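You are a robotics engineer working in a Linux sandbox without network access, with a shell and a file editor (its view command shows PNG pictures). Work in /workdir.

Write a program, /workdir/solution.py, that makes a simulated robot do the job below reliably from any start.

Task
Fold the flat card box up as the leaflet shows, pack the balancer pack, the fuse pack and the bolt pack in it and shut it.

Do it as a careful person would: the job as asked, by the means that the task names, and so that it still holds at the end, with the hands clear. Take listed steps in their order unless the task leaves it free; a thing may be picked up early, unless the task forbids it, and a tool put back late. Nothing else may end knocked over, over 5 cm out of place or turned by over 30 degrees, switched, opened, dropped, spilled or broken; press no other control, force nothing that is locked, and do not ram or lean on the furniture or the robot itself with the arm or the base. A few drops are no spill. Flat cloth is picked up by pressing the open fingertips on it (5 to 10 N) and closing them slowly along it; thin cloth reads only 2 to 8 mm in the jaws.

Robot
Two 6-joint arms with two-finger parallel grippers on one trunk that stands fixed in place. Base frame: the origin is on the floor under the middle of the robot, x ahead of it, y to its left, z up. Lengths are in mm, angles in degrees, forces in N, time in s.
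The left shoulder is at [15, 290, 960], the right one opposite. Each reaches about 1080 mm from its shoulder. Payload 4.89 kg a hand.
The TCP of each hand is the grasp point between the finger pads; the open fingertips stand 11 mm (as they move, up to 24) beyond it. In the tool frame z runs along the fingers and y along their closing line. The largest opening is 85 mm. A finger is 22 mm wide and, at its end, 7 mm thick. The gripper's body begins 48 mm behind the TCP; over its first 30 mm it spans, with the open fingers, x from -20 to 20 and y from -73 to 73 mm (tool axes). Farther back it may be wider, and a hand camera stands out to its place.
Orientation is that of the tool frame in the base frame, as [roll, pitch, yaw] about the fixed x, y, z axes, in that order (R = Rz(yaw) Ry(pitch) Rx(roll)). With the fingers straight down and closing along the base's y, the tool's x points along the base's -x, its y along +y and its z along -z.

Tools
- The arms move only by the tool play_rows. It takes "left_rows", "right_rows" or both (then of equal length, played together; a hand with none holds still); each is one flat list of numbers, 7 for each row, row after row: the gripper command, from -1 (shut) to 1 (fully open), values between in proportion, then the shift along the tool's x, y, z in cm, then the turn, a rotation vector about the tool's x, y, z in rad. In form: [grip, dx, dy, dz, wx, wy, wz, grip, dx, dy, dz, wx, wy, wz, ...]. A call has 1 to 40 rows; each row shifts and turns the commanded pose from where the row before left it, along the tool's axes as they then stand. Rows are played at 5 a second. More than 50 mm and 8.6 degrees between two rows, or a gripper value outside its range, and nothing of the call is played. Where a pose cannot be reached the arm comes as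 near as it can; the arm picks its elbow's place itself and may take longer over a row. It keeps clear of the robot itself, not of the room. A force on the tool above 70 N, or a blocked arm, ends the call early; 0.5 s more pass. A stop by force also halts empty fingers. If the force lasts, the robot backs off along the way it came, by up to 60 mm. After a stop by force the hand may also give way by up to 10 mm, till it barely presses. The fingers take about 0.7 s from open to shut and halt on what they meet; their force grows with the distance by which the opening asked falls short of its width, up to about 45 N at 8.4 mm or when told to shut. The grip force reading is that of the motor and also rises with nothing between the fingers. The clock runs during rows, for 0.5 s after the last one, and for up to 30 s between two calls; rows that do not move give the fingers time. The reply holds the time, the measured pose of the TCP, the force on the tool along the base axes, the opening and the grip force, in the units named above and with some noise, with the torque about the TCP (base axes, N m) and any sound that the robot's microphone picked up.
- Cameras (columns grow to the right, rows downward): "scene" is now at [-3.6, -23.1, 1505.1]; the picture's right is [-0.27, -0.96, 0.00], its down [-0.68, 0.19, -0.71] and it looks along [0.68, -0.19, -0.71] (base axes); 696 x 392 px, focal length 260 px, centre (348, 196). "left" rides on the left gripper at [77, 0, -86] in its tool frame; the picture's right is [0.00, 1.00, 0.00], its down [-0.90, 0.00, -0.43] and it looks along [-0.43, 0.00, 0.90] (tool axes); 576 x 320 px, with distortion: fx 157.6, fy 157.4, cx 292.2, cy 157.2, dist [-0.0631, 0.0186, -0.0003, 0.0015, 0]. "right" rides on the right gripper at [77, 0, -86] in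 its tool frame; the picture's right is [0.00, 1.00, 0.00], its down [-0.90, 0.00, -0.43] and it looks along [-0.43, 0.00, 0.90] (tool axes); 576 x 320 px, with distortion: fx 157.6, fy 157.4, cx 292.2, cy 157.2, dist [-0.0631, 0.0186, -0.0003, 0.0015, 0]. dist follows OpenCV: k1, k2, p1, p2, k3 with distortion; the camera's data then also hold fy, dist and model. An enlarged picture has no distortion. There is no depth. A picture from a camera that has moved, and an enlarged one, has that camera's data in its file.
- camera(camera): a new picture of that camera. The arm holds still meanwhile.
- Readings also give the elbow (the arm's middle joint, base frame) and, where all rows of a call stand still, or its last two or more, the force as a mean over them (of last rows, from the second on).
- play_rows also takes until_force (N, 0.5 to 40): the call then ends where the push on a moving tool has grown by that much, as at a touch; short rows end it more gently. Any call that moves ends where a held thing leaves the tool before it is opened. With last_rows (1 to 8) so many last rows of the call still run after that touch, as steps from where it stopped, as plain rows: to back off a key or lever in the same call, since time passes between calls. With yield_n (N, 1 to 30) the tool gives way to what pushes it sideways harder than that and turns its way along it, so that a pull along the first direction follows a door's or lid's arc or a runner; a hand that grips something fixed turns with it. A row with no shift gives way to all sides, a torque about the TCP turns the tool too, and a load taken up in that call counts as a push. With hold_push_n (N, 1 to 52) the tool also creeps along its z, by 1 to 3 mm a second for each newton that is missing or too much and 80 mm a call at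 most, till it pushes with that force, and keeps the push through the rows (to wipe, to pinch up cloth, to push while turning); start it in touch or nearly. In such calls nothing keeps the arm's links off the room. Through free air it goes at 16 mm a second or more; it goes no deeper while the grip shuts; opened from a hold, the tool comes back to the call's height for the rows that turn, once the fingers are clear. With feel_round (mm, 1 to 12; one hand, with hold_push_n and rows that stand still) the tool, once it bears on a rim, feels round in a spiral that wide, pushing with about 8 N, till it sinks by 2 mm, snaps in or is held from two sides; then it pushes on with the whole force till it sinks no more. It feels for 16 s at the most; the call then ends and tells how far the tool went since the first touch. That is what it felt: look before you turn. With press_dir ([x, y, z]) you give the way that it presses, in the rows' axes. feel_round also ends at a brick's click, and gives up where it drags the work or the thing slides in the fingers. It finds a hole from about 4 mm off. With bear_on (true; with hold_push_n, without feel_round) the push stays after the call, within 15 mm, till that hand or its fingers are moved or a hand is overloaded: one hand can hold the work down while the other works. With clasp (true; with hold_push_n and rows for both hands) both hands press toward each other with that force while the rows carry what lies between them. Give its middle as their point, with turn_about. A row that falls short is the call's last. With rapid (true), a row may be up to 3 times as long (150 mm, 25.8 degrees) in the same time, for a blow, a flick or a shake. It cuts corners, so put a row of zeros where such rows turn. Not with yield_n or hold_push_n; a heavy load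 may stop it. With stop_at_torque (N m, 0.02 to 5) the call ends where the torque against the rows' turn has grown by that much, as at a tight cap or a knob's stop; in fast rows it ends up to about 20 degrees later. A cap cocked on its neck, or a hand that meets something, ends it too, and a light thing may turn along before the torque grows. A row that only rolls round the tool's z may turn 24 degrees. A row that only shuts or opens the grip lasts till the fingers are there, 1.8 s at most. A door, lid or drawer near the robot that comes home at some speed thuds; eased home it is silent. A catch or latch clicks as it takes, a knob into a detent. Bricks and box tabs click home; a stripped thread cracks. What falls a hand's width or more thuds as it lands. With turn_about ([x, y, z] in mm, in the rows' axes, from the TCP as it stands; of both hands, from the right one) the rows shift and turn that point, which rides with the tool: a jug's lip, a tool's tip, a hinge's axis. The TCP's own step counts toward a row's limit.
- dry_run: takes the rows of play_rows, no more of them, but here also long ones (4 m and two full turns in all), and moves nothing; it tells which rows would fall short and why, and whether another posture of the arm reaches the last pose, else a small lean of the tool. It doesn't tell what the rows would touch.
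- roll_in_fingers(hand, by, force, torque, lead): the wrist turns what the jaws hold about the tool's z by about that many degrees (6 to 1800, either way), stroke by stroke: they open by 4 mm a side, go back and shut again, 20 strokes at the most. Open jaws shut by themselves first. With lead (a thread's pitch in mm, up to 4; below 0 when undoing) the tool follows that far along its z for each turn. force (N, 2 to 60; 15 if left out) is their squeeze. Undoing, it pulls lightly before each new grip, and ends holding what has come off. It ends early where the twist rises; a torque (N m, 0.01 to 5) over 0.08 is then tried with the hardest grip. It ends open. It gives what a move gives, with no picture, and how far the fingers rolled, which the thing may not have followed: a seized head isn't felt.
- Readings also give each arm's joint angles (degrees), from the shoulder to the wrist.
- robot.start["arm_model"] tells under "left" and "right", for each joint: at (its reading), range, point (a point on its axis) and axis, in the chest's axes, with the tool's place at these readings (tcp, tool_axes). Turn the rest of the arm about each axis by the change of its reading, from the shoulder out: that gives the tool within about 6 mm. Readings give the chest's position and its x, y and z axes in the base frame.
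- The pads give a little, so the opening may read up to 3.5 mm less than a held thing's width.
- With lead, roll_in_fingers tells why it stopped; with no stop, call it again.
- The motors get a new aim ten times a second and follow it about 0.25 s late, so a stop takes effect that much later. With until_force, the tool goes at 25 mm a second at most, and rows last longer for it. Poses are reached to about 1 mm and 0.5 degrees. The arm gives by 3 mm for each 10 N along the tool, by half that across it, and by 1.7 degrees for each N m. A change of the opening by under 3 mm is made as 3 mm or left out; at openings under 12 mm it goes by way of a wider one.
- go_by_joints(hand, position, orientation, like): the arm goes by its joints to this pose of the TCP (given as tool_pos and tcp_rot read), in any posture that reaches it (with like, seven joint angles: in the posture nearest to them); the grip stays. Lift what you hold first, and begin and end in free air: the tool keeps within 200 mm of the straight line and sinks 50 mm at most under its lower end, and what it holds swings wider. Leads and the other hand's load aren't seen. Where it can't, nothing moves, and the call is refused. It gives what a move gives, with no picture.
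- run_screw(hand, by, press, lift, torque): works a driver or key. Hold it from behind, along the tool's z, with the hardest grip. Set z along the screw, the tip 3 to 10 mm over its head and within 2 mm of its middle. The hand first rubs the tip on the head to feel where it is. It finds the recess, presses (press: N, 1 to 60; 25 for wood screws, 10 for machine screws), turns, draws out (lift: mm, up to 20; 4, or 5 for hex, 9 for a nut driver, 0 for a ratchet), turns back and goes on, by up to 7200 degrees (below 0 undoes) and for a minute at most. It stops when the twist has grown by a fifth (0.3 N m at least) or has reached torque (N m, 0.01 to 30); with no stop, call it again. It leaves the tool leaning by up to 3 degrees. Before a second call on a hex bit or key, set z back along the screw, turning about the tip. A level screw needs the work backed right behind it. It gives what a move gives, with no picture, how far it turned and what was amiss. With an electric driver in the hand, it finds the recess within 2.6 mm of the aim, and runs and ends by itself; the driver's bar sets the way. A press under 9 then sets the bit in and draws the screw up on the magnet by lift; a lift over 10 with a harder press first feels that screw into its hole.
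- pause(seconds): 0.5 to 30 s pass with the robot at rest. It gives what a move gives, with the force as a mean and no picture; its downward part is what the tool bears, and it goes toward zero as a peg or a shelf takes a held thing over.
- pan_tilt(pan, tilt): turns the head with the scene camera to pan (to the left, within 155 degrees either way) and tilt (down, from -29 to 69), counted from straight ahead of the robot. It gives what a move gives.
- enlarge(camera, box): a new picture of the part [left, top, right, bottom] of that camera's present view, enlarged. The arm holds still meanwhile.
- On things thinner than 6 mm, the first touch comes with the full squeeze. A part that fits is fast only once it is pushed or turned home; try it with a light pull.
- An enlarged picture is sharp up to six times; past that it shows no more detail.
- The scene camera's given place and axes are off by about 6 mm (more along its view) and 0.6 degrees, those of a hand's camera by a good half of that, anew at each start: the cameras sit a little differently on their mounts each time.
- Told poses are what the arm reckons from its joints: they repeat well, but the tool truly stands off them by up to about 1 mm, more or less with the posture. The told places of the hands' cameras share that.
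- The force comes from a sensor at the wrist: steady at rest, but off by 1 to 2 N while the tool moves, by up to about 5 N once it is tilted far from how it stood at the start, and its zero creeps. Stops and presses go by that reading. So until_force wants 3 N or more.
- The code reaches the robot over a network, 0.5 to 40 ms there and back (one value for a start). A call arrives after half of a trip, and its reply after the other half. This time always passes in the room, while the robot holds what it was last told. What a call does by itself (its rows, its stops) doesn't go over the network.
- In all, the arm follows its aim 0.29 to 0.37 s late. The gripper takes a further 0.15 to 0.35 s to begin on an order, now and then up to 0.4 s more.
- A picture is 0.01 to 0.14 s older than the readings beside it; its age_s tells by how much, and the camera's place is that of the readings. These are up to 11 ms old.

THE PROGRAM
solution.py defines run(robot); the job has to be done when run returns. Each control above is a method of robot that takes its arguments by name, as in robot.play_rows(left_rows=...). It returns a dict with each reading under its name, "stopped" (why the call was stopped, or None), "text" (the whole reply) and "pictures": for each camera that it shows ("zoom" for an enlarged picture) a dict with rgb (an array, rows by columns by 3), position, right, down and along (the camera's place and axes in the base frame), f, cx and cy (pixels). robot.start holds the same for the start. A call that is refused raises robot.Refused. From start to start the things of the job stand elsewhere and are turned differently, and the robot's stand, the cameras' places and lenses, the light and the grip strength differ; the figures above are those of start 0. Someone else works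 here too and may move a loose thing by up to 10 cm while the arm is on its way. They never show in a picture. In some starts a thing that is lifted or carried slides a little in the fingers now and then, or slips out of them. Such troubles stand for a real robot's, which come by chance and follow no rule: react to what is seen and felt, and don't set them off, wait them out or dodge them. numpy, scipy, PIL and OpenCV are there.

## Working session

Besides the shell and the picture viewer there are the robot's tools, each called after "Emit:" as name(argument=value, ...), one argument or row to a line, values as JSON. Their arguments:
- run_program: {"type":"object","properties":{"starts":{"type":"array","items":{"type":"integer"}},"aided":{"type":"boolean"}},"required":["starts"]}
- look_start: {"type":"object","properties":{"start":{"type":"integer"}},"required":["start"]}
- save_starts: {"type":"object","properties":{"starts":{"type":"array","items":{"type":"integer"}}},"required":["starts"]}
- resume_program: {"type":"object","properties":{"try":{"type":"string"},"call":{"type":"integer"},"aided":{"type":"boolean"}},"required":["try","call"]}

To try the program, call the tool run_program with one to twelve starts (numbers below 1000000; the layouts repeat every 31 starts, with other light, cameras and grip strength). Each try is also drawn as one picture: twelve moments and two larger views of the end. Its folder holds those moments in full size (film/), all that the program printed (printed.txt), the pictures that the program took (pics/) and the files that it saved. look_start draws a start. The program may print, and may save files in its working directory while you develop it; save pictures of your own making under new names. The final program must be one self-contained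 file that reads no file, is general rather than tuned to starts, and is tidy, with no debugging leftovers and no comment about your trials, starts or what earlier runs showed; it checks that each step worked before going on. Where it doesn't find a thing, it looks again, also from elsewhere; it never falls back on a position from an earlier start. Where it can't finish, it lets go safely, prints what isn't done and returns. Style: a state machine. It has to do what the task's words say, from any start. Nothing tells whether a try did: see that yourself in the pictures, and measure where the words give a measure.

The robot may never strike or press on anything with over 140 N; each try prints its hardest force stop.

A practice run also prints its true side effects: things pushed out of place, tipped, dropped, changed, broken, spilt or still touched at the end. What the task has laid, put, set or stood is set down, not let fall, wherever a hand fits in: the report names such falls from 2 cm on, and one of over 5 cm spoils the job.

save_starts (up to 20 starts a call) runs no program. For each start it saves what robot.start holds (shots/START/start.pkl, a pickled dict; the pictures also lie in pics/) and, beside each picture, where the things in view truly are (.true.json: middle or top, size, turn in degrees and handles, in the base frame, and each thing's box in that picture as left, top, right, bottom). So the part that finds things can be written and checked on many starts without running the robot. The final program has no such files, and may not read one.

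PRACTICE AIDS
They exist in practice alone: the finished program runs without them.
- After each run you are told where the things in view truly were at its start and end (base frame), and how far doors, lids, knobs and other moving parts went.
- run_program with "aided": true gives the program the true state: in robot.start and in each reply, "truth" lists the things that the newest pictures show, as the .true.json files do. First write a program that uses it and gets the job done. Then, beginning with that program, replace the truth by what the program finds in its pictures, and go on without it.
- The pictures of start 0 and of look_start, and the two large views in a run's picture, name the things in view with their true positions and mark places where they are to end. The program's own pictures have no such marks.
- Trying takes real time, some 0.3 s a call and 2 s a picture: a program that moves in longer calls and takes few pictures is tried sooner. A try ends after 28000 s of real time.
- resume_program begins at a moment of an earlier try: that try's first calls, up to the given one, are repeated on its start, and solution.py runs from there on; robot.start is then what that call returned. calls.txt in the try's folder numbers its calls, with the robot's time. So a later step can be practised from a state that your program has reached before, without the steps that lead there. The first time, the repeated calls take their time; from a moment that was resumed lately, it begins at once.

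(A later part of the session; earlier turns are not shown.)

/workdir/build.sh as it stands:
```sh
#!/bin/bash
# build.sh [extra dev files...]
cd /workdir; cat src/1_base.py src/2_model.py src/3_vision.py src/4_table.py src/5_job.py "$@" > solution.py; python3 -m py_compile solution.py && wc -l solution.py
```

```bash
cd /workdir && sed -n 1,420p src/5_job.py
```

```text
# ---------------------------------------------------------------- the job

SET_ROWS = 24                # rows for which a crease is held bent so that it takes a set
FLOOR_HOLD = vec(0, -35, 3), leaning(-35)
BACK_HOLD = vec(0, 50, 3), leaning(38)
WALL_PRESS = vec(-40, -68, RIM + 2), turn(Z, 35) @ leaning(45)
TRAY_HOLD = vec(0, 10, 3), leaning(-30, 0, 90)
TRIES = 4

State = namedtuple("State", "task work bends", defaults=[()])


class Lever:
    """A closed fingertip that works a panel round its crease from outside."""

    def __init__(self, box, name, along, R):
        panel = PANELS[name]
        self.box, self.R, self.out, self.length = box, R, panel.out, panel.length
        self.hinge = panel.hinge + panel.along * along
        self.point = lowest_tip(R) - (panel.out @ R) * (PAD_HALF_WIDTH, PAD_THICKNESS, 0)
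        self.flare = FINGER_FLARE * abs(panel.out @ R[:, 1])

    def at(self, out, up, lean=0):
        return self.box.pose(self.hinge + self.out * out + Z * up, turn(np.cross(Z, self.out), lean) @ self.R, self.point)

    def arc(self, angle, radius, lean=0):
        s, c = sin_cos(angle)
        return self.at(radius * c + HALF_CARD * s, radius * s - HALF_CARD * c, lean)

    def under(self, angle, lean, lap=13):
        """The panel's edge rides on the leaning finger until the fingertip meets its face."""
        if angle >= 90 - lean + self.flare:
            return self.arc(angle, self.length - lap, lean)
        (s, c), (lean_s, lean_c) = sin_cos(angle), sin_cos(lean - self.flare)
        return self.at(self.length * c + HALF_CARD * s - lap * lean_s, self.length * s - HALF_CARD * c - lap * lean_c, lean)


class Job:
    """The state machine. Each state looks, does what is still to do, and checks the outcome."""

    def __init__(self, robot):
        self.robot = robot
        self.arms = Arms(robot)
        self.left, self.right = self.arms.hands
        self.scene = Camera(robot, "scene")
        self.eyes = {hand: Camera(robot, hand.name, hand) for hand in self.arms.hands}
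        self.box = Box(vec(850, -200, TABLE_HEIGHT), 180)
        self.table = None
        self.packs, self.stowed, self.stuck, self.attempts = {}, set(), set(), Counter()
        self.states = [
            State("find the box and the packs", self.survey),
            State("check the head's camera against the flat box", lambda: self.calibrate(self.right)),
            State("lay the flat box along the table's edge", self.lay_out),
            State("check all cameras against the flat box", lambda: self.calibrate(self.right, self.left)),
            State("check that the box lies free and in its place", self.lay_out),
            State("fold the sides up", self.fold_sides, ("side", "ear")),
            State("fold the back ears in", self.fold_back_ears, "back ear"),
            State("fold the far front ear in", self.fold_far_front_ear, "front ear"),
            State("fold the near front ear in", self.fold_near_front_ear, "front ear"),
            State("crease the top of the front wall", self.crease_inner_wall, "inner wall"),
            State("raise the front wall", self.raise_front_wall, "front wall"),
            State("roll the front wall over and lock it", self.close_front),
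            State("slide the tray along the edge", self.slide_tray),
            State("fold the lid's wings and flap", self.fold_lid_edges, ("wing", "flap")),
            State("raise the back wall", self.raise_back_wall, "back wall"),
            State("pack the three packs", self.pack),
            State("shut the lid", self.shut),
        ]

    def run(self):
        to_do, failures = list(self.states), 0
        while to_do and failures < TRIES:
            state = to_do[0]
            try:
                if failures and state.bends:
                    self.look(check=[name for name in NAMES if name.endswith(state.bends)])
                state.work()
                to_do, failures = to_do[1:], 0
            except Exception as trouble:                      # whatever it is, the hands must not stay on the work
                print(f"Could not {state.task}: {trouble}")
                self.let_go()
                failures += 1
        if to_do:
            print("Not done: " + "; ".join(state.task for state in to_do))
        else:
            print("The box is folded, packed and shut.")

    # ------------------------------------------------------------ getting about

    def above(self, height):
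        return self.box.origin[2] + height

    def other(self, hand):
        return self.right if hand is self.left else self.left

    def upright(self, hand, point, roll=0):
        """The hand's orientation, in the box's axes, as upright as its reach allows at a point of the box."""
        tip, axes = self.box.to_base(point), self.box.axes
        return axes.T @ hand.lean_to_reach(tip, axes @ leaning(0, 0, roll), np.cross(tip - hand.shoulder, Z))

    def leant_out(self, hand, point, R):
        """An orientation in the box's axes, leant about their y as far as it takes to reach a point of the box."""
        axes = self.box.axes
        return axes.T @ hand.lean_to_reach(self.box.to_base(point), axes @ R, axes @ Y)

    def hovering(self, hand, point, roll=0):
        return self.box.pose(point, self.upright(hand, point, roll), Z * tip_reach(0), FULL_GRIP)

    def resting(self, hand):
        place = (480, 300) if hand is self.left else (400, -540)
        return Pose(vec(*place, self.above(260)), leaning(0, 0, 180), hand.aim.grip)

    def stand_clear(self, *hands):
        for hand in hands or self.arms.hands:
            self.release(hand)
            if np.linalg.norm(hand.aim.p - self.resting(hand).p) > 20:
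                self.go(hand, self.resting(hand))

    def go(self, hand, goal):
        """Takes an empty hand to a pose, round whatever is known to stand in the way."""
        way = self.table and self.planner().way(hand, hand.aim, goal)
        if way:
            self.arms.move({hand: way[::2] + way[-1:]})
        self.arms.travel({hand: goal}, self.above(0 if way else 260))

    def release(self, hand):
        if hand.bearing is not None:
            self.arms.lift(hand, 100)

    def fingertip(self, hand, point, R, height):
        """The closed hand at some height over a point of the box, leaning no more than it must."""
        R = self.leant_out(hand, point + Z * 50, R)
        return self.box.pose(vec(*point[:2], height), R, lowest_tip(R))

    def press_on(self, hand, point, R, force):
        self.arms.move({hand: [self.fingertip(hand, point, R, z) for z in (90, *(point[2] + vec(9, 2, -1)))]})
        self.arms.bear(hand, force, point)

    def hold(self, hand, point, R, force):
        """Holds the box down with a closed fingertip, after a last look at where it lies."""
        if hand.bearing is not None and np.allclose(hand.bearing, point):
            return
        self.release(hand)
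        for _ in range(3):
            aimed = self.box.origin
            self.arms.travel({hand: self.fingertip(hand, point, R, 90)}, self.above(115))
            self.look()
            if np.linalg.norm(self.box.origin - aimed) < 8:
                return self.press_on(hand, point, R, force)
        raise Trouble("the box does not stay where it was seen")

    def let_go(self):
        """Sets down what is held, and takes the hands off the work, the one that holds the box last."""
        for hand in sorted(self.arms.hands, key=lambda hand: hand.bearing is not None):
            try:
                hand.sync()
                if hand.loaded:
                    self.arms.feel(hand, hand.shifted(Z * (self.above(15) - hand.p[2])), 4, step=4)
                    hand.loaded = False
                if 3 < hand.width < 75:
                    self.arms.move({hand: [hand.gripping(hand.width + 10)]}, still=3)
                if hand.p[2] < self.above(200):
                    self.arms.lift(hand, 90)
            except (Trouble, self.robot.Refused) as trouble:
                print(f"The {hand.name} hand could not let go: {trouble}")
        try:
            self.stand_clear()
        except (Trouble, self.robot.Refused) as trouble:
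            print(f"The hands could not stand clear: {trouble}")

    # ------------------------------------------------------------ looking

    def look(self, expected=None, check=()):
        """Measures the box anew: creases near their expected angles, those to check at any angle."""
        expected = expected or {}
        box = self.box.bent(expected)
        loose = [*expected, *check]
        for reach in (0, 130):
            view = self.scene.look_at(box.corners(), 20 + reach)
            if reach:
                _, box = match(view, box, "card", reach, box.yaw + np.arange(-40, 41, 2), 4)
                view = self.scene.look_at(box.corners(), 20)
            fitted = box.bent({})
            fit_box([view], fitted, loose)
            for name in check:
                scan_angle([view], fitted, name, -30 if name.endswith(" ear") else 0, 115)
            fit_box([view], fitted, loose, (3, 2, 1.5))
            for ball in np.concatenate([hand.limbs(hand.aim) for hand in self.arms.hands]):
                view.black_out(ball)
            if Edges(view, fitted, 5).support() > 0.75:
                self.box = fitted
                return
        raise Trouble("the box is not to be seen in the shape that it should have")

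    def look_over_table(self):
        """With the hands aside, finds the packs wherever they are."""
        self.stand_clear()
        for pan in (None, 10, -35):
            if pan is not None:
                self.turn_head(pan)
            view = self.table_view()
            packs = {name: self.find_on_table(view, name) or self.packs.get(name) for name in PACK_SIZES}
            if all(packs.values()):
                self.packs = packs
                return view
        raise Trouble("not all three packs are to be seen")

    def table_view(self):
        return self.scene.look_at(np.array([*self.table_corners, self.table_corners[1] + Y * 220]), 30)

    def find_on_table(self, view, name):
        """Looks for a pack's colour where it was, then all over, and takes a closer look at whatever has it."""
        view, best, last = View(self.scene, view.picture), Match(1.12, None), self.packs.get(name)
        if last and self.table and self.table.blends_in(last):
            found = find_faint_pack(self.scene.look_at(last.corners(), 110), last, 100)
            if found:
                return found
        searches = [(last, 120)] if last else []
        searches += [(Pack(name, self.table_corners.mean(0), 0), np.ptp(self.table_corners, axis=0)[:2] / 2 + 20)] * 5
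        for guess, reach in searches:
            colour, pack = match_colour(view, guess, reach)
            if colour > 0.4:
                close = self.scene.look_at(pack.corners(), 40)
                for size in {pack.size, PACK_SIZES[name]}:
                    rim, found = match_rim(close, Pack(name, pack.origin, 0, size), 25)
                    best = best.or_better(rim + colour / 2 - 0.08 * (size != PACK_SIZES[name]), found)
                if best.score > 1.24:
                    break
                view.black_out(pack.corners())
        return best.thing

    def turn_head(self, pan):
        self.robot.pan_tilt(pan=pan, tilt=43)
        return self.scene.overview()

    def spot(self, hand, pack, reach):
        """Looks for a pack with a hand's camera."""
        view = self.eyes[hand].look_at(pack.corners(), reach)
        found = find_pack(view, pack, reach)
        return find_faint_pack(view, pack, reach) if self.table.blends_in(found or pack) else found

    def planner(self, pack=None, spare=0):
        return Planner(self.table, self.box, [other for other in self.packs.values() if other is not pack], spare)

    # ------------------------------------------------------------ states: making ready

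    def survey(self):
        self.arms.travel({hand: self.resting(hand) for hand in self.arms.hands}, self.above(260))
        for pan in (-15, 25, -55):
            view = self.turn_head(pan)
            score, box = match(view, self.box, "card", vec(400, 700), range(0, 360, 6), 8)
            if score > 0.6:
                break
        else:
            raise Trouble("the flat box is not to be seen")
        view.learn_table_colour(self.round_about(box))
        grid = Grid(box.origin - 700, box.origin + 700, box.origin[2], 8)
        top = grid.points[table_top(view, grid, box)]
        low, high = np.percentile(top, (0.3, 99.7), axis=0)
        self.table_corners = np.array([(x, y, low[2]) for x in (low[0], high[0]) for y in (low[1], high[1])])
        view = self.look_over_table()
        _, self.box = match(view, box, "card", 24, box.yaw + np.arange(-5, 6), 3)
        fit_box([view], self.box)
        self.table = Table(view, self.box, self.packs.values())
        self.feel_height()

    @staticmethod
    def round_about(box):
        return box.to_base([(175 * c, 60 + 290 * s, 0) for s, c in map(sin_cos, range(360))])

    def feel_height(self):
        hand, point = self.right, self.box.to_base((-20, 150, 3))
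        R = hand.lean_to_reach(point + Z * 80, leaning(0, 0, 180), -Y)
        tip = R @ lowest_tip(R)
        self.arms.travel({hand: Pose(point + Z * 30 - tip, R, 0)}, self.above(100))
        if not self.arms.feel(hand, hand.shifted(-Z * 70), 4, step=3):
            raise Trouble("the flat box is not to be felt")
        self.table.z = self.box.origin[2] = self.table_corners[:, 2] = hand.p[2] + tip[2] - 2.5

    def lay_out(self):
        """Moves the packs out of the way and slides the flat box to where it will be folded."""
        self.look()
        for _ in range(6):
            goal = self.table.folding_place(self.box)
            self.clear_way(goal, [[(0, -193, 0), (0, -200, 0)], [(-146, -115, 0), (-146, 115, 0)]])
            if self.is_at(goal):
                return
            spots = {self.left: (vec(40, -110, 3), leaning(-20)), self.right: (vec(20, 170, 3), leaning(0))}
            if np.linalg.norm((self.box.to_base(spots[self.left][0]) - self.left.shoulder)[:2]) > 1010:
                spots = {self.right: (vec(20, 30, 3), leaning(0))}
            self.slide(goal, spots)
        raise Trouble("the flat box does not come to its place")

    def clear_way(self, goal, edges=()):
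        """Parks the packs that lie where the box will pass, or by edges where fingers will come down.

        It also fetches those that take a long, low arm, since the open box will leave little room for that.
        """
        grid = self.table.grid
        tray = np.concatenate([goal.shapes()[0], self.table.packing_place(self.box).shapes()[0]])
        edges = [*map(goal.to_base, edges), self.table.lid_place(self.box).to_base([(-134, 186, 0), (-134, 243, 0)])]
        gap = np.minimum(grid.distance(self.swept(goal) | grid.cover([tray])) - 16, grid.distance(grid.cover(edges)) - 40)
        far = np.all([np.linalg.norm(grid.points - hand.shoulder, axis=2) > 970 for hand in self.arms.hands], axis=0)
        for _ in range(9):
            in_the_way = [pack for pack in self.packs.values() if gap[grid.cells(pack.corners())].min() < 0]
            far_off = [pack for pack in self.packs.values() if far[grid.cells(pack.origin)]]
            if not (any(self.park(pack, gap < 10) for pack in in_the_way)
                    or any(self.park(pack, (gap < 10) | far) for pack in far_off)
                    or any(map(self.draw_out, in_the_way + far_off))
                    or any(self.park(pack, gap < 6, anywhere=True) for pack in in_the_way)):
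                break
            self.stand_clear()
            self.look()
        if in_the_way:
            raise Trouble("a pack lies in the way")

    def swept(self, goal):
        shift, swing = goal.origin - self.box.origin, wrap(goal.yaw - self.box.yaw)
        return self.table.grid.cover([shape for t in np.linspace(0, 1.1, 9) for shape in
                                      self.box.placed(self.box.origin + shift * t, self.box.yaw + swing * t).shapes()])

    def is_at(self, goal):
        off = goal.to_own(self.box.origin)
        return abs(off[0]) < 6 and abs(off[1]) < 12 and abs(wrap(goal.yaw - self.box.yaw)) < 2

    def slide(self, goal, spots):
        """Presses fingertips on the box and draws it along.

        They slip a little, so they go farther. One that the box only turns about presses lightly, or it would brake it.
        """
        shifts = {hand: goal.to_base(point) - self.box.to_base(point) for hand, (point, _) in spots.items()}
        longest = max(np.linalg.norm(shift) for shift in shifts.values())
        downs, ends = {}, {}
        for hand, (point, R) in spots.items():
            self.release(hand)
            start, R = self.box.to_base(point), goal.axes @ R
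            end, press = start + 1.1 * shifts[hand], 2.5 + 6.5 * np.linalg.norm(shifts[hand]) / longest
            for place in (start, end):
                R = hand.lean_to_reach(place + Z * 60, R, np.cross(place - hand.shoulder, Z))
            downs[hand], ends[hand] = (Pose(place - Z * press - R @ lowest_tip(R), R, 0) for place in (start, end))
        self.arms.travel({hand: pose._replace(p=pose.p + Z * 18) for hand, pose in downs.items()}, self.above(105))
        self.arms.move({hand: [pose] for hand, pose in downs.items()}, step=5, still=1)
        self.arms.move({hand: [Pose(p, pose.R, 0) for p in np.linspace(hand.aim.p, pose.p, 14)]
                        for hand, pose in ends.items()}, still=1)
        self.arms.move({hand: [hand.shifted(Z * 15), hand.shifted(Z * 85)] for hand in spots})
        self.box = self.box.placed(goal.origin, goal.yaw)
        self.look()

    def bring_to(self, goal, spots):
        for _ in range(4):
            if self.is_at(goal):
                return
            self.slide(goal, spots)
        raise Trouble("the box does not slide to its place")

    def calibrate(self, *hands):
        """Each hand looks at the flat box from opposite sides, which shows how every camera sits."""
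        stands = {self.left: ((40, -120, -80), (20, -20, 80)), self.right: ((30, 0, 80), (30, 150, -80))}
        views = []
        for hand in hands:
            self.stand_clear(self.other(hand))
            for x, y, roll in stands[hand]:
                self.go(hand, self.hovering(hand, (x, y, 120), roll))
                views.append(self.eyes[hand].look_at(self.box.corners(), 25))
                views[-1].learn_table_colour(self.round_about(self.box))
        self.stand_clear()
        seen = self.scene.look_at(self.box.corners(), 20)
        fit_box([seen], self.box)
        _, box = match(views[0], self.box, "card", 40, self.box.yaw + np.arange(-2, 3), 2)
        if fit_box(views, box, windows=(10, 7, 4, 2.5, 1.5, 1.5), calibrate=True) < 0.7:
            raise Trouble("the hands' pictures do not agree")
        self.scene.error[:3] += (box.origin - self.box.origin) @ seen.axes
        seen.correct()
        if fit_box([*views, seen], box, windows=(6, 4, 2.5, 1.5, 1.5, 1.5), calibrate=True) < 0.7:
            raise Trouble("the cameras' pictures do not agree")
        self.box = box
        self.table = Table(self.look_over_table(), self.box, self.packs.values())

    # ------------------------------------------------------------ states: folding

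    def pry(self, hand, lever, angle, preload=6):
        """Sets a fingertip on the table, wedges it against a flat panel's edge and lifts that."""
        length = lever.length
        self.arms.travel({hand: lever.at(length + 10, 7)}, self.above(115))
        if not self.arms.feel(hand, lever.at(length + 10, -10), 3.5):
            raise Trouble("the table is not to be felt")
        table_felt = Z * (hand.aim.p[2] - lever.at(length, -1).p[2])
        lever.hinge = lever.hinge + table_felt
        self.arms.move({hand: [lever.arc(0, length - preload)]}, step=4, still=2)
        way = [lever.arc(a, length - preload) for a in np.linspace(0, angle, int(angle / 5) + 1)]
        way += way[-1:] * 4 + [lever.arc(a, length - 3) for a in np.linspace(angle, 0.55 * angle, 5)]
        self.arms.move({hand: way + [lever.arc(angle / 2, length + 14)]})
        lever.hinge = lever.hinge - table_felt

    def crease(self, hand, pose_at, start, end, back_to):
        """Bends a crease well past its angle, holds it there and lets it spring back gently."""
        self.arms.move({hand: [pose_at(a) for a in np.linspace(start, end, int((end - start) / 8) + 2)]},
                       step=12, still=SET_ROWS)
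        self.arms.move({hand: [pose_at(a) for a in np.linspace(end, back_to, int((end - back_to) / 8) + 2)]})

    def lean_at_edge(self, x):
        """How far the right hand may lean toward the robot there before its arm folds up on itself."""
        return np.clip((self.box.to_base(X * x)[0] - 370) / 4, 18, 35)

    def lift_edge(self, hand, R, name, out, angles_at, end):
        """Bends a crease by a finger under the edge of a panel that stands out over the table."""
        def pose_at(angle, gap=0):
            return self.box.bent(angles_at(angle)).touching(name, out, 82, R, gap)

        first, outside = pose_at(0, 3), self.box.axes @ X * 28
        self.arms.travel({hand: first._replace(p=first.p + outside)}, self.above(115))
        self.arms.move({hand: [first]}, step=12)
        self.crease(hand, pose_at, 0, end, 0.4 * end)
        self.arms.move({hand: [hand.shifted(outside * 1.5), hand.shifted(outside * 1.5 + Z * 70)]})

    def fold_up(self, name, along, overbend):
        """Folds a side or a wing with the right hand. The near ones stand out over the table's edge."""
        hand, angle, near = self.right, self.box.angles[name], name.startswith("near")
```

```bash
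cd /workdir && grep -n "def " src/5_job.py | sed -n '40,200p' | awk -F'def ' '{printf "%s%s; ", $1, $2}' | tr -s ' ' | cut -c1-2500; echo; sed -n '/def pack(self)/,/def shut/p' src/5_job.py
```

```text
407: lift_edge(self, hand, R, name, out, angles_at, end):; 409: pose_at(angle, gap=0):; 418: fold_up(self, name, along, overbend):; 433: fold_ear(self, hand, name, overbend):; 441: pose_at(angle, gap=0):; 453: fold_until(self, names, least, hand, aside, fold):; 466: step_aside(self, hand, y):; 470: fold_sides(self):; 475: fold_back_ears(self):; 480: fold_far_front_ear(self):; 484: fold_near_front_ear(self):; 488: fold_front_ear(self, hand, where):; 492: fold(name, extra):; 501: hand_over(self, spot=BACK_HOLD, force=35):; 508: crease_inner_wall(self):; 519: raise_front_wall(self):; 528: close_front(self):; 539: front_is_locked(self):; 547: roll_front(self):; 552: outer_tip(y, z, grip, lean):; 555: raising(angle):; 571: lock_front(self):; 587: leave_front(self):; 595: slide_tray(self):; 601: fold_lid_edges(self):; 621: raise_back_wall(self):; 635: approach(self, hand, pack, pose):; 645: leave(self, hand, pack):; 651: carry(self, pack, grasp, place):; 669: draw_out(self, pack):; 683: pick_up(self, pack, grasp):; 694: set_down(self, grasp, way, place):; 711: find_again(self, hand, pack):; 727: all_seen_packed(self):; 739: park(self, pack, keep_off=np.False_, anywhere=False):; 747: is_packed(self, pack):; 751: pack(self):; 767: stow(self, pack, anywhere=False):; 782: shut(self):; 795: tip_lid_over(self):; 800: pose_at(wall, lid, lean, grip=0, gap=0):; 815: on_lid(self, angle):; 821: tuck_flap(self):; 826: horn(y, z):; 829: flap_edge(angle):; 844:run(robot):; 

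    def pack(self):
        """The balancer pack goes in first, while there is room for the fingers beside it."""
        for _ in range(14):
            self.stand_clear()
            self.look()
            waiting = [pack for pack in self.packs.values() if not self.is_packed(pack)]
            if waiting:
                pack = waiting[0]
                beside = [other for other in waiting[1:] if np.linalg.norm(other.origin - pack.origin) < 110]
                if not (self.stow(pack) or self.park(pack) or self.draw_out(pack) or self.stow(pack, anywhere=True)
                        or any(map(self.park, beside))):
                    raise Trouble(f"no hand gets at the {pack.name} pack")
            elif self.all_seen_packed():
                return
        raise Trouble("the packs do not come to lie in the box")

    def stow(self, pack, anywhere=False):
        """Moves a pack to its slot, if a hand can. One that has fallen into the box may stay there if none can."""
        name, planner = pack.name, self.planner(pack, 3)
        plan = planner.transfer(planner.grasps(self.arms.hands, pack), pack, planner.slots(pack, anywhere))
        self.stowed.discard(name)
        self.attempts[name] += 1
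        if self.box.holds(pack) and (not plan or self.attempts[name] > TRIES):
            self.stuck.add(name)
            return True
        if plan and self.carry(pack, *plan):
            self.stowed.add(name)
        return bool(plan)

    # ------------------------------------------------------------ states: shutting

    def shut(self):
```

```bash
cd /workdir && for n in 9 12 13 19; do echo "== $n"; grep -n "carry\|FAILED\|Could\|spot" /tmp/f$n/log.txt | head -24 | cut -c1-220; done
```

```text
== 9
13:24   carry balancer [1004.5   15.1  740. ] 146  left (0, 34, 24) -> [708.7  46.9 739.7] 116
14:27   spot left balancer [1004.1   16.5  740. ] 148  r0.91 c0.80 r0.97 r0.98
15:36   spot left balancer [708.7  46.9 739.7] 114  r0.92
17:39   carry fuse [975.  -87.7 740. ] 172  right (0, 25, 24) -> [672.7 126.9 739.7] 202
18:42   spot right fuse [975.1 -86.7 740. ] 174  r0.99
19:51   spot right fuse [672.7 126.9 739.7] 22  r0.99
71:277   carry balancer [708.5  46.  739.7] 114  left (1, 0, 24) -> [ 708.2 -163.8  742.7] 270
72:280   spot left balancer [708.9  47.4 739.7] 116  r0.92 c0.80 r0.96 r0.97
73:290   spot left balancer [ 709.2 -163.8  742.7] 90  r0.98
75:293   carry fuse [672.5 125.8 739.7] 20  left (1, 0, 9) -> [ 656.2 -163.8  742.7] 270
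76:296   spot left fuse [673.5 126.1 739.7] 20  r0.99
77:305   spot left fuse [ 656.2 -163.8  742.7] 92  r0.99
79:308   carry bolt [786.   65.9 740. ] 138  right (1, 0, 24) -> [ 760.2 -163.9  742.7] 90
80:311   spot right NONE, guess bolt [786.   65.9 740. ] 138  r0.86 r0.86
81:313   spot right NONE, guess bolt [786.   65.9 740. ] 138  r0.90 r0.90
82:314   spot right NONE, guess bolt [786.   65.9 740. ] 138  r0.74 r0.41 r0.26 c0.84 r0.74
85:320   carry bolt [785.3  65.6 740. ] 138  right (1, 0, 24) -> [ 760.2 -163.9  742.7] 90
86:323   spot right NONE, guess bolt [785.3  65.6 740. ] 138  r0.92 c0.80 r0.95 r0.85 r0.85
87:325   spot right NONE, guess bolt [785.3  65.6 740. ] 138  r0.89 r0.89
88:326   spot right NONE, guess bolt [785.3  65.6 740. ] 138  r0.84 r0.84
91:332   carry bolt [785.5  65.2 740. ] 138  right (1, 0, 24) -> [ 760.2 -163.9  742.7] 90
92:335   spot right NONE, guess bolt [785.5  65.2 740. ] 138  r0.92 c0.80 r0.95 r0.86 r0.86
93:337   spot right NONE, guess bolt [785.5  65.2 740. ] 138  r0.88 r0.88
94:338   spot right NONE, guess bolt [785.5  65.2 740. ] 138  r0.81 r0.40 r0.26 c0.85 r0.81
== 12
13:23   carry balancer [940.3 -14.2 740. ] 28  right (2, 15, 24) -> [703.8  31.9 739.7] -32
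14:26   spot right balancer [940.3 -14.2 740. ] 28  c0.81 r0.97 r0.99
15:35   spot right balancer [703.8  31.9 739.7] 148  r0.98
17:38   carry bolt [ 958.8 -132.1  740. ] 30  right (2, 8, 24) -> [655.8 111.9 739.7] 60
18:41   spot right bolt [ 958.3 -131.3  740. ] 30  r0.98
19:50   spot right NONE, guess bolt [655.8 111.9 739.7] 60  r0.44 r0.28 r0.28 c0.59 r0.44
20:51   spot right NONE, guess bolt [655.8 111.9 739.7] 60  r0.43 r0.38 r0.33 c0.60 r0.43
22:64   spot right NONE, guess bolt [ 759.9 -228.1  742.7] 0  r0.48 c0.64 r0.23 r0.30 c0.53 r0.15 r0.26 c0.45 r0.13 r0.13 c0.48 r0.12 c0.61 r0.14 c0.51 r0.33 r0.34 r0.30 r0.33 c0.46
23:67   spot right NONE, guess bolt [ 908.4 -182.9  739.7] 0  r0.34 r0.29 r0.32 c0.60
24:70   spot right bolt [ 842.1 -375.7  739.7] 0  r0.34 r0.31 r0.33 c0.67
26:73   carry bolt [ 842.1 -375.7  739.7] 0  right (2, 8, 24) -> [907.8 -28.1 739.7] 0
27:76   spot right NONE, guess bolt [ 842.1 -375.7  739.7] 0  r0.24 r0.26 r0.20 c0.45
28:78   spot right NONE, guess bolt [ 842.1 -375.7  739.7] 0  r0.30 r0.34 r0.21 c0.46
29:79   spot right NONE, guess bolt [ 842.1 -375.7  739.7] 0  r0.30 r0.38 r0.32 c0.52
31:91   spot right NONE, guess bolt [ 759.9 -228.1  742.7] 0  c0.49 r0.19 c0.53 r0.15 r0.26 c0.45 r0.13 r0.13 c0.48 r0.12 c0.61 r0.14 c0.51 r0.33 r0.34 r0.30 r0.33 c0.46
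32:94   spot right bolt [1014.5 -229.9  739.7] 90  r0.34 r0.29 r0.32 c0.60
43:134   spot right NONE, guess bolt [1014.5 -229.9  739.7] 90  c0.57 r0.25 c0.80 r0.26 c0.53 r0.13 r0.26 c0.46 r0.13 r0.13 c0.48 r0.12 c0.61 r0.14 r0.25 r0.25 r0.25 c0.58
44:136   spot right NONE, guess bolt [1014.5 -229.9  739.7] 90  r0.25 r0.25 r0.25 c0.59
45:137   spot right NONE, guess bolt [1014.5 -229.9  739.7] 90  r0.34 r0.34 r0.25 c0.59
47:149   spot right NONE, guess bolt [ 669.3 -289.   742.7] 0  c0.57 r0.25 c0.80 r0.26 c0.53 r0.13 r0.26 c0.46 r0.13 r0.13 c0.48 r0.12 c0.61 r0.14 r0.36 r0.33 r0.35 c0.49
48:152   spot right NONE, guess bolt [ 819.1 -248.2  739.7] 0  r0.33 r0.29 r0.31 c0.56
49:155   spot right NONE, guess bolt [ 820.2 -468.2  739.7] 0  r0.33 r0.38 r0.32 c0.51
50:155    draw_out FAILED the bolt pack is not to be seen
54:161   spot right NONE, guess bolt [1014.5 -229.9  739.7] 90  r0.25 r0.25 r0.25 c0.58
== 13
13:24   carry fuse [857.  -70.3 740. ] 10  right (2, 0, 24) -> [731.8  44.  739.7] 40
14:27   spot right fuse [857.  -70.3 740. ] 12  r0.85 c0.73 r0.96 r0.99
15:36   spot right fuse [731.8  44.  739.7] 40  r0.99
17:39   carry bolt [749.8 -40.8 740. ] 68  left (1, 0, 24) -> [719.8 124.  739.7] 38
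18:42   spot left bolt [749.8 -40.8 740. ] 66  r0.98
19:51   spot left NONE, guess bolt [719.8 124.  739.7] 38  r0.45 r0.25 r0.19 c0.44 r0.45
20:52   spot left NONE, guess bolt [719.8 124.  739.7] 38  r0.94 r0.94
22:65   spot right NONE, guess bolt [ 835.8 -356.   742.7] 0  r0.85 c0.54 r0.34 c0.53 r0.18 c0.65 r0.19 c0.67 r0.19 c0.58 r0.12 c0.54 r0.13 r0.34 r0.30 r0.33 c0.52
23:68   spot right NONE, guess bolt [ 974.2 -285.7  739.7] 0  r0.36 r0.30 r0.33 c0.60
24:71   spot right NONE, guess bolt [1020.  -500.9  739.7] 0  r0.29 r0.31 r0.34 c0.50
25:71    carry FAILED the bolt pack is not to be seen
31:80   carry balancer [ 965.2 -102.7  740. ] 28  right (2, 15, 24) -> [875.8 -56.  739.7] -2
32:85   spot right balancer [ 965.2 -102.7  740. ] 28  r0.99
33:94   spot right balancer [875.8 -56.  739.7] 178  r0.99
83:323   carry balancer [875.8 -56.  739.7] 178  right (0, 0, 24) -> [ 757.7 -182.4  742.7] 270
84:326   spot right balancer [875.8 -56.  739.7] 178  r0.83 c0.54 r0.34 c0.52 r0.18 c0.59 r0.24 c0.73 r0.25 c0.58 r0.12 c0.53 r0.13 r0.99
85:335   spot right balancer [ 757.7 -182.4  742.7] 90  r0.99
87:338   carry fuse [731.7  43.5 739.7] 40  left (1, 0, 9) -> [ 705.6 -182.5  742.7] 270
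88:341   spot left fuse [732.4  44.1 739.7] 40  r0.99
89:350   spot left fuse [ 705.6 -182.5  742.7] 88  r0.99
91:353   carry bolt [719.8 124.  739.7] 38  right (1, 0, 24) -> [ 809.7 -182.5  742.7] 90
== 19
13:23   carry fuse [728.6  -1.4 740. ] 76  left (1, 0, 24) -> [758.7  36.  739.7] 106
14:26   spot left fuse [729.8  -0.7 740. ] 74  c0.85 r0.95 r0.37 r0.99
15:35   spot left fuse [758.7  36.  739.7] 108  r0.99
17:38   carry bolt [969.2 -19.9 740. ] 98  right (1, 25, 24) -> [722.7 116.  739.7] 38
18:41   spot right bolt [970.2 -19.8 740. ] 98  r0.99
19:50   spot right NONE, guess bolt [722.7 116.  739.7] 38  r0.58 r0.45 r0.25 c0.52 r0.58
20:51   spot right bolt [759.5  35.  739.7] 106  r0.93
74:290   carry balancer [829.9  70.9 740. ] 94  left (0, 0, 24) -> [ 756.1 -162.1  742.7] 270
75:293   spot left balancer [830.8  71.9 740. ] 94  c0.43 r0.55 r0.28 c0.55 r0.16 r0.28 c0.53 r0.12 c0.55 r0.13 c0.48 r0.14 c0.45 r0.19 r0.25 r0.99
76:302   spot left balancer [ 756.1 -162.1  742.7] 90  r0.99
78:305   carry fuse [758.5  35.4 739.7] 108  left (1, 0, 24) -> [ 704.  -162.2  742.7] 270
79:308   spot left fuse [759.2  36.7 739.7] 108  r0.99
80:318   spot left fuse [ 704.  -162.2  742.7] 90  r0.99
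82:321   carry bolt [759.5  35.  739.7] 106  right (1, 0, 24) -> [ 808.1 -162.2  742.7] 90
83:324   spot right NONE, guess bolt [759.5  35.  739.7] 106  r0.15 r0.19 r0.13 c0.06
84:326   spot right NONE, guess bolt [759.5  35.  739.7] 106  r0.17 r0.19 r0.14 c0.05
85:327   spot right NONE, guess bolt [759.5  35.  739.7] 106  r0.49 r0.36 r0.27 c0.39
87:339   spot right NONE, guess bolt [ 756.1 -161.2  742.7] 0  c0.43 r0.55 r0.28 c0.55 r0.16 r0.28 c0.53 r0.12 c0.55 r0.13 c0.48 r0.14 c0.47 r0.19 r0.82 r0.40 r0.96 c0.45
88:342   spot right bolt [ 821.1 -101.2  739.7] 0  r0.37 r0.38 r0.28 c0.65
90:345   carry bolt [ 821.1 -101.2  739.7] 0  right (2, 0, 24) -> [757.   38.9 739.7] 0
91:348   spot right NONE, guess bolt [ 821.1 -101.2  739.7] 0  r0.26 r0.34 r0.26 c0.57
92:350   spot right NONE, guess bolt [ 821.1 -101.2  739.7] 0  r0.27 r0.35 r0.25 c0.51
93:351   spot right NONE, guess bolt [ 821.1 -101.2  739.7] 0  r0.34 r0.34 r0.28 c0.44
95:363   spot right NONE, guess bolt [ 756.1 -161.2  742.7] 0  c0.45 r0.24 r0.14 c0.70 r0.17 c0.55 r0.16 r0.28 c0.53 r0.12 c0.55 r0.13 c0.48 r0.14 r0.83 r0.40 r0.96 c0.45
```

```bash
cd /workdir && sed -n '/^def match_colour/,/^class Edges/p' src/3_vision.py | head -130; sed -n 635,750p src/5_job.py
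```

```text
def match_colour(view, guess, reach):
    """Looks for a pack's colour within reach of a guess, lying on any of its faces."""
    length, width, height = PACK_SIZES[guess.name]
    best = Match(-1, guess)
    for size, doubt in (((length, width, height), 0), ((length, height, width), 0.07), ((width, height, length), 0.07)):
        for colour in PACK_COLOURS[guess.name]:
            _, pack = match(view, Pack(guess.name, guess.origin, 0, size), colour, reach, range(0, 180, 10), 3)
            score, pack = match(view, pack, colour, 10, pack.yaw + np.arange(-9, 10, 1.5), 1)
            best = best.or_better(score - doubt, pack)
            if best.score > 0.82:
                return best
    return best


def match_rim(view, pack, reach):
    """Like match, but by the four edges of a pack's top, which show from close by even under glare."""
    (length, width, height), best = pack.size, Match(-1, pack)
    offsets = Grid(-vec(length, width) / 2 - reach, vec(length, width) / 2 + reach + 1, height, 1).points
    for yaw in range(0, 180, 2):
        turned = pack.placed(pack.origin, yaw)
        tone = np.log(view.colours(view.project(turned.to_base(offsets))) + 12)
        ends, sides = (np.tanh(np.linalg.norm(slope, axis=2) / 0.12) for slope in np.gradient(tone, axis=(0, 1)))
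        ends = cv2.blur(ends, (width - 1, 1))[:, width // 2:-width // 2]
        sides = cv2.blur(sides, (1, length - 1))[length // 2:-length // 2]
        edges = np.array([ends[:-length], ends[length:], sides[:, :-width], sides[:, width:]])
        _, score, _, (column, row) = cv2.minMaxLoc((edges.min(0) + edges.mean(0)) / 2)
        best = best.or_better(score, pack.placed(turned.to_base((row - reach, column - reach, 0)), yaw))
    return best


def top_colours(view, pack):
    """The colours of a pack's top, as placed, one for each square millimetre."""
    half = vec(*pack.size) / 2
    return view.colours(view.project(pack.to_base(Grid(-half, half + 1, pack.size[2], 1).points)))


def shows_colour(view, pack):
    return view.kinds(top_colours(view, pack))[PACK_COLOURS[pack.name][-1]].mean() > 0.5


def shows_lettering(view, pack):
    """Whether dark print stands in the middle of a pack's top, as placed."""
    tone = np.log(top_colours(view, pack).mean(2) + 12)[2:-2, 2:-2]
    ink = cv2.morphologyEx(tone, cv2.MORPH_BLACKHAT, np.ones((5, 5), np.uint8)) > 0.15
    return ink.mean() > 0.08 and np.abs(np.argwhere(ink).mean(0) - (vec(*ink.shape) - 1) / 2).max() < 5


def find_pack(view, guess, reach):
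    """Finds a pack in a picture from close by, even one that has fallen onto another or off it; else None."""
    score, pack = match_rim(view, Pack(guess.name, guess.origin, 0), reach)
    if score > (0.84 if np.linalg.norm(pack.origin - guess.origin) < 6 else 0.91):
        return pack
    for rise in (19, -19):
        score, pack = match_rim(view, Pack(guess.name, guess.origin + Z * rise, 0), reach)
        if score > 0.91 and shows_colour(view, pack) and pack.origin[2] > TABLE_HEIGHT - 10:
            return pack
    return match_colour(view, guess, reach).or_better(0.6, None).thing


def find_faint_pack(view, guess, reach):
    """Finds a pack on a top of its own colour, where its edges are faint and only its print stands out; else None."""
    score, pack = match_rim(view, Pack(guess.name, guess.origin, 0), reach)
    return pack if score > 0.55 and shows_lettering(view, pack) and shows_colour(view, pack) else None


# ---------------------------------------------------------------- fitting the box's edges

NAMES = list(PANELS)


def sample_outlines():
    """Points along all outlines: place, outward direction, panel, and crease (0 on a cut edge)."""
    samples = []
    for index, panel in enumerate(PANELS.values()):
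        following = np.roll(panel.outline, -1, axis=0)
        winding = np.sign(np.cross(panel.outline, following)[:, 2].sum())
        for a, b in zip(panel.outline, following):
            count = int(np.linalg.norm(b - a) / 5)
            for point in np.linspace(a, b, 2 * count + 1)[1::2]:
                creases = [number for number, other in enumerate(PANELS.values())
                           if other.parent and abs((point - other.hinge) @ other.out) < 0.5
                           and np.linalg.norm(point - other.hinge) < np.linalg.norm(other.outline[0] - other.hinge)]
                samples.append((point, winding * np.cross(unit(b - a), Z), index, max(creases, default=0)))
    return [np.array(column) for column in zip(*samples)]


def hangs_on(name, ancestor):
    return name == ancestor or bool(name) and hangs_on(PANELS[name].parent, ancestor)


EDGE_POINT, EDGE_OUT, EDGE_PANEL, EDGE_CREASE = sample_outlines()
MOVED_BY = {ancestor: np.array([hangs_on(name, ancestor) for name in NAMES])[EDGE_PANEL] for ancestor in NAMES}


class Edges:
    def approach(self, hand, pack, pose):
        """Takes a hand over a pack and gives the pack as seen from there; None if it lies there no more."""
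        self.stand_clear(self.other(hand))
        self.go(hand, pose)
        seen = self.spot(hand, pack, 25)
        if not seen or seen.size != pack.size or np.linalg.norm(seen.origin - pack.origin) > 28:
            return None
        self.packs[pack.name] = seen.placed(seen.origin, pack.yaw + wrap(seen.yaw - pack.yaw, 180))
        return self.packs[pack.name]

    def leave(self, hand, pack):
        """Lifts a hand off a pack and looks where that is now."""
        rises = [hand.shifted(Z * rise) for rise in np.arange(0, self.above(105) - hand.aim.p[2], 5)]
        self.arms.move({hand: [hand.aim, *filter(hand.reaches, rises)][-1:]}, still=1)
        self.find_again(hand, pack)

    def carry(self, pack, grasp, place):
        """Takes a pack to a place and tells whether it was set down there."""
        hand, arrived = grasp.hand, False
        seen = self.approach(hand, pack, grasp_pose(pack, grasp, grasp.opening, HOVER))
        if seen:
            as_planned = np.abs(seen.corners() - pack.corners()).max() < 4
            pack, planner = seen, self.planner(seen)
            fits = as_planned or planner.fits(pack, grasp, grasp.opening)
            way = planner.way(hand, *(grasp_pose(where, grasp, -SQUEEZE) for where in (pack, place)), pack)
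            try:
                if way and fits and self.pick_up(pack, grasp):
                    arrived = self.set_down(grasp, way, place)
            except Slipped:
                hand.loaded = False
                pack = pack.placed(vec(*hand.p[:2], self.above(0)), pack.yaw)
        self.leave(hand, place if arrived else pack)
        return arrived

    def draw_out(self, pack):
        """Draws a pack that no grasp fits into the open, if a fingertip gets at it."""
        hands = self.arms.hands
        stroke = not any(self.planner(pack, 3).grasps(hands, pack, LEANS[:9])) and self.planner(pack).stroke(hands, pack)
        if not stroke:
            return False
        hand = stroke.hand
        seen = self.approach(hand, pack, stroke_pose(pack, stroke, 20))
        if seen and self.arms.feel(hand, stroke_pose(seen, stroke, -6), 4):
            self.arms.move({hand: [hand.shifted(part * stroke.shift - Z * 1.2) for part in (0, 1)]}, step=6, still=1)
            pack = seen.placed(seen.origin + stroke.shift, seen.yaw)
        self.leave(hand, pack)
        return True

    def pick_up(self, pack, grasp):
        hand, pose = grasp.hand, grasp_pose(pack, grasp)
        self.arms.move({hand: [grasp_pose(pack, grasp, grasp.opening, 20)]}, step=15, still=1)
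        if self.arms.feel(hand, grasp_pose(pack, grasp, grasp.opening), 6, step=5):
            return False
        self.arms.move({hand: [pose._replace(grip=pose.grip - SQUEEZE)]}, still=4)
        hand.loaded = abs(hand.width - pose.grip) < SQUEEZE - 1.2
        if not hand.loaded:
            self.arms.move({hand: [grasp_pose(pack, grasp, grasp.opening)]}, still=3)
        return hand.loaded

    def set_down(self, grasp, way, place):
        """Lowers the pack till it touches. If that is too soon, something lies there, and it goes back."""
        hand, goal = grasp.hand, grasp_pose(place, grasp, -SQUEEZE)
        start = hand.aim
        self.arms.move({hand: way}, step=25, still=2)
        if hand.width < goal.grip + 1:
            raise Slipped
        self.arms.move({hand: [goal._replace(p=goal.p + Z * 26)]}, step=20)
        self.arms.feel(hand, goal._replace(p=goal.p - Z * 4), 4, step=3)
        arrived = hand.p[2] < goal.p[2] + 11
        if not arrived:
            self.arms.move({hand: way[::-1] + [start._replace(p=start.p + Z * 15)]}, step=25)
            self.arms.feel(hand, start._replace(p=start.p - Z * 4), 4, step=3)
        hand.loaded = False
        self.arms.move({hand: [hand.gripping(goal.grip + SQUEEZE + 6)]}, still=3)
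        return arrived

    def find_again(self, hand, pack):
        """Finds a pack: where it should be, else anywhere on the table, in the box or close behind it."""
        name = pack.name
        self.packs[name] = pack
        found = self.spot(hand, pack, 40) or self.spot(hand, pack, 90)
        if not found:
            self.stand_clear()
            found = self.find_on_table(self.table_view(), name)
        for point in ((0, 0, 3), (-150, -40, 0), (-150, 180, 0)):
            if not found:
                self.go(self.right, self.hovering(self.right, point + vec(-20, -20, 190)))
                found = self.spot(self.right, Pack(name, self.box.to_base(point), 0), 110)
        if not found:
            raise Trouble(f"the {name} pack is not to be seen")
        self.packs[name] = found

    def all_seen_packed(self):
        """Looks into the box from above."""
        self.go(self.left, self.hovering(self.left, (-20, -10, 110)))
        view = self.eyes[self.left].look_at(self.box.shapes()[0], 15)
        inside = {name: find_pack(view, Pack(name, self.box.to_base(Z * 3), 0), 70) for name in PACK_SIZES}
        for name, pack in inside.items():
            if pack:
                self.packs[name] = pack
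            else:
                self.find_again(self.left, self.packs[name])
        return all(map(self.is_packed, self.packs.values()))

    def park(self, pack, keep_off=np.False_, anywhere=False):
        """Moves a pack to a free place, if there is one."""
        planner, hands = self.planner(pack, 3), self.arms.hands
        plan = planner.transfer(planner.grasps(hands, pack), pack, planner.free_places(hands, pack, keep_off, anywhere))
        if plan:
            self.carry(pack, *plan)
        return bool(plan)

    def is_packed(self, pack):
        return (pack.name in self.stowed and self.box.holds(pack, TUCK_ROOM)
                or pack.name in self.stuck and self.box.holds(pack))
```

```bash
cd /workdir && ./build.sh >/dev/null && diff final_v1.py solution.py; cp final_v1.py solution.py
```

```text
53,59d52
< def tool_axes(along, camera):
<     """Orientation with the fingers along one direction and the camera toward another."""
<     z = unit(along)
<     x = unit(camera - z * (camera @ z))
<     return np.c_[x, np.cross(z, x), z]
< 
< 
62c55
<     return turn(Y, toward_x) @ turn(X, -toward_y) @ turn(Z, roll) @ tool_axes(-Z, X)
---
>     return turn(Y, toward_x) @ turn(X, -toward_y) @ turn(Z, roll) @ np.diag([1, -1, -1])
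610,611c603,604
< def shows_colour(view, pack):
<     """Whether a pack's top, as placed, has the colour that it should have."""
---
> def top_colours(view, pack):
>     """The colours of a pack's top, as placed, one for each square millimetre."""
613,614c606,617
<     kinds = view.kinds(view.colours(view.project(pack.to_base(Grid(-half, half, pack.size[2], 2).points))))
<     return kinds[PACK_COLOURS[pack.name][-1]].mean() > 0.5
---
>     return view.colours(view.project(pack.to_base(Grid(-half, half + 1, pack.size[2], 1).points)))
> 
> 
> def shows_colour(view, pack):
>     return view.kinds(top_colours(view, pack))[PACK_COLOURS[pack.name][-1]].mean() > 0.5
> 
> 
> def shows_lettering(view, pack):
>     """Whether dark print stands in the middle of a pack's top, as placed."""
>     tone = np.log(top_colours(view, pack).mean(2) + 12)[2:-2, 2:-2]
>     ink = cv2.morphologyEx(tone, cv2.MORPH_BLACKHAT, np.ones((5, 5), np.uint8)) > 0.15
>     return ink.mean() > 0.08 and np.abs(np.argwhere(ink).mean(0) - (vec(*ink.shape) - 1) / 2).max() < 5
628a632,637
> def find_faint_pack(view, guess, reach):
>     """Finds a pack on a top of its own colour, where its edges are faint and only its print stands out; else None."""
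>     score, pack = match_rim(view, Pack(guess.name, guess.origin, 0), reach)
>     return pack if score > 0.55 and shows_lettering(view, pack) and shows_colour(view, pack) else None
> 
> 
810a820,823
>     def blends_in(self, pack):
>         """Whether this is the white pack, and on the white table."""
>         return pack.name == "bolt" and pack.corners()[:, 1].max() > self.left_end - 4
> 
826c839,840
<         return self.lid_place(box, 98)
---
>         """All on the table; only where that is too far for the hands does one side stand out a little."""
>         return self.lid_place(box, np.clip(795 - self.front, 74, 98))
901c915,916
<         return self.clear(grasp.hand, [grasp_pose(pack, grasp, opening, rise) for rise in (0, 15, 30, 45)], margin)
---
>         pose = grasp_pose(pack, grasp, opening)
>         return self.clear(grasp.hand, [pose._replace(p=pose.p + Z * rise) for rise in (0, 15, 30, 45)], margin)
939,940c954,955
<     def free_places(self, hands, pack, keep_off):
<         """Places off the marked cells where a pack can later be taken the way that it goes into the box."""
---
>     def free_places(self, hands, pack, keep_off, anywhere=False):
>         """Free places off the marked cells; unless any will do, only those from which a pack can go into its slot."""
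942,944c957,961
<         later = Planner(table, table.packing_place(self.box).bent(READY_TO_PACK), self.others, self.spare)
<         free = table.free & ~keep_off & (later.box.to_own(grid.points)[..., 1] < BACK_Y + 30)
<         for thing in (later.box, *self.others):
---
>         box = table.packing_place(self.box).bent(READY_TO_PACK)
>         staying = [other for other in self.others if self.box.holds(other) or box.clearance(other.corners()) > 5]
>         later = Planner(table, box, staying, self.spare)
>         free = table.free & ~keep_off & (box.to_own(grid.points)[..., 1] < BACK_Y + 30)
>         for thing in (box, *self.others):
946,949c963,964
<         if pack.name == "bolt":                               # it would not show on the white table
<             free &= grid.points[..., 1] < table.left_end - 4
<         points = grid.points[::5, ::5][(grid.distance(~free) > min(pack.size[:2]) / 2)[::5, ::5]]
<         points = points[np.argsort(np.linalg.norm(points - later.box.to_base(-Y * 200), axis=1))]
---
>         points = grid.points[::3, ::5][grid.distance(~free)[::3, ::5] > min(pack.size[:2]) / 2]
>         points = points[np.argsort(np.linalg.norm(points - box.to_base(-Y * 200), axis=1))]
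952,954c967,970
<         handy = (place for place in places if free[grid.cells(place.corners())].all()
<                  and later.transfer(later.grasps(hands, place, LEANS[:7], quarters, 1), place, slots))
<         return [place.placed(place.origin, place.yaw + flip) for place in islice(handy, 30) for flip in (0, 180)]
---
>         good = (place for place in sorted(places, key=table.blends_in) if free[grid.cells(place.corners())].all()
>                 and (anywhere or later.transfer(later.grasps(hands, place, LEANS[:7], quarters, 1), place, slots)))
>         return [place.placed(place.origin, place.yaw + flip)
>                 for place in islice(good, 400 if anywhere else 40) for flip in (0, 180)]
1169,1170c1185,1190
<         view, best = View(self.scene, view.picture), Match(1.12, None)
<         searches = [(self.packs[name], 120)] if name in self.packs else []
---
>         view, best, last = View(self.scene, view.picture), Match(1.12, None), self.packs.get(name)
>         if last and self.table and self.table.blends_in(last):
>             found = find_faint_pack(self.scene.look_at(last.corners(), 110), last, 100)
>             if found:
>                 return found
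>         searches = [(last, 120)] if last else []
1190c1210,1212
<         return find_pack(self.eyes[hand].look_at(pack.corners(), reach), pack, reach)
---
>         view = self.eyes[hand].look_at(pack.corners(), reach)
>         found = find_pack(view, pack, reach)
>         return find_faint_pack(view, pack, reach) if self.table.blends_in(found or pack) else found
1259c1281,1282
<                     or any(map(self.draw_out, in_the_way + far_off))):
---
>                     or any(map(self.draw_out, in_the_way + far_off))
>                     or any(self.park(pack, gap < 6, anywhere=True) for pack in in_the_way)):
1686c1709
<     def park(self, pack, keep_off=np.False_):
---
>     def park(self, pack, keep_off=np.False_, anywhere=False):
1689c1712
<         plan = planner.transfer(planner.grasps(hands, pack), pack, planner.free_places(hands, pack, keep_off))
---
>         plan = planner.transfer(planner.grasps(hands, pack), pack, planner.free_places(hands, pack, keep_off, anywhere))
```

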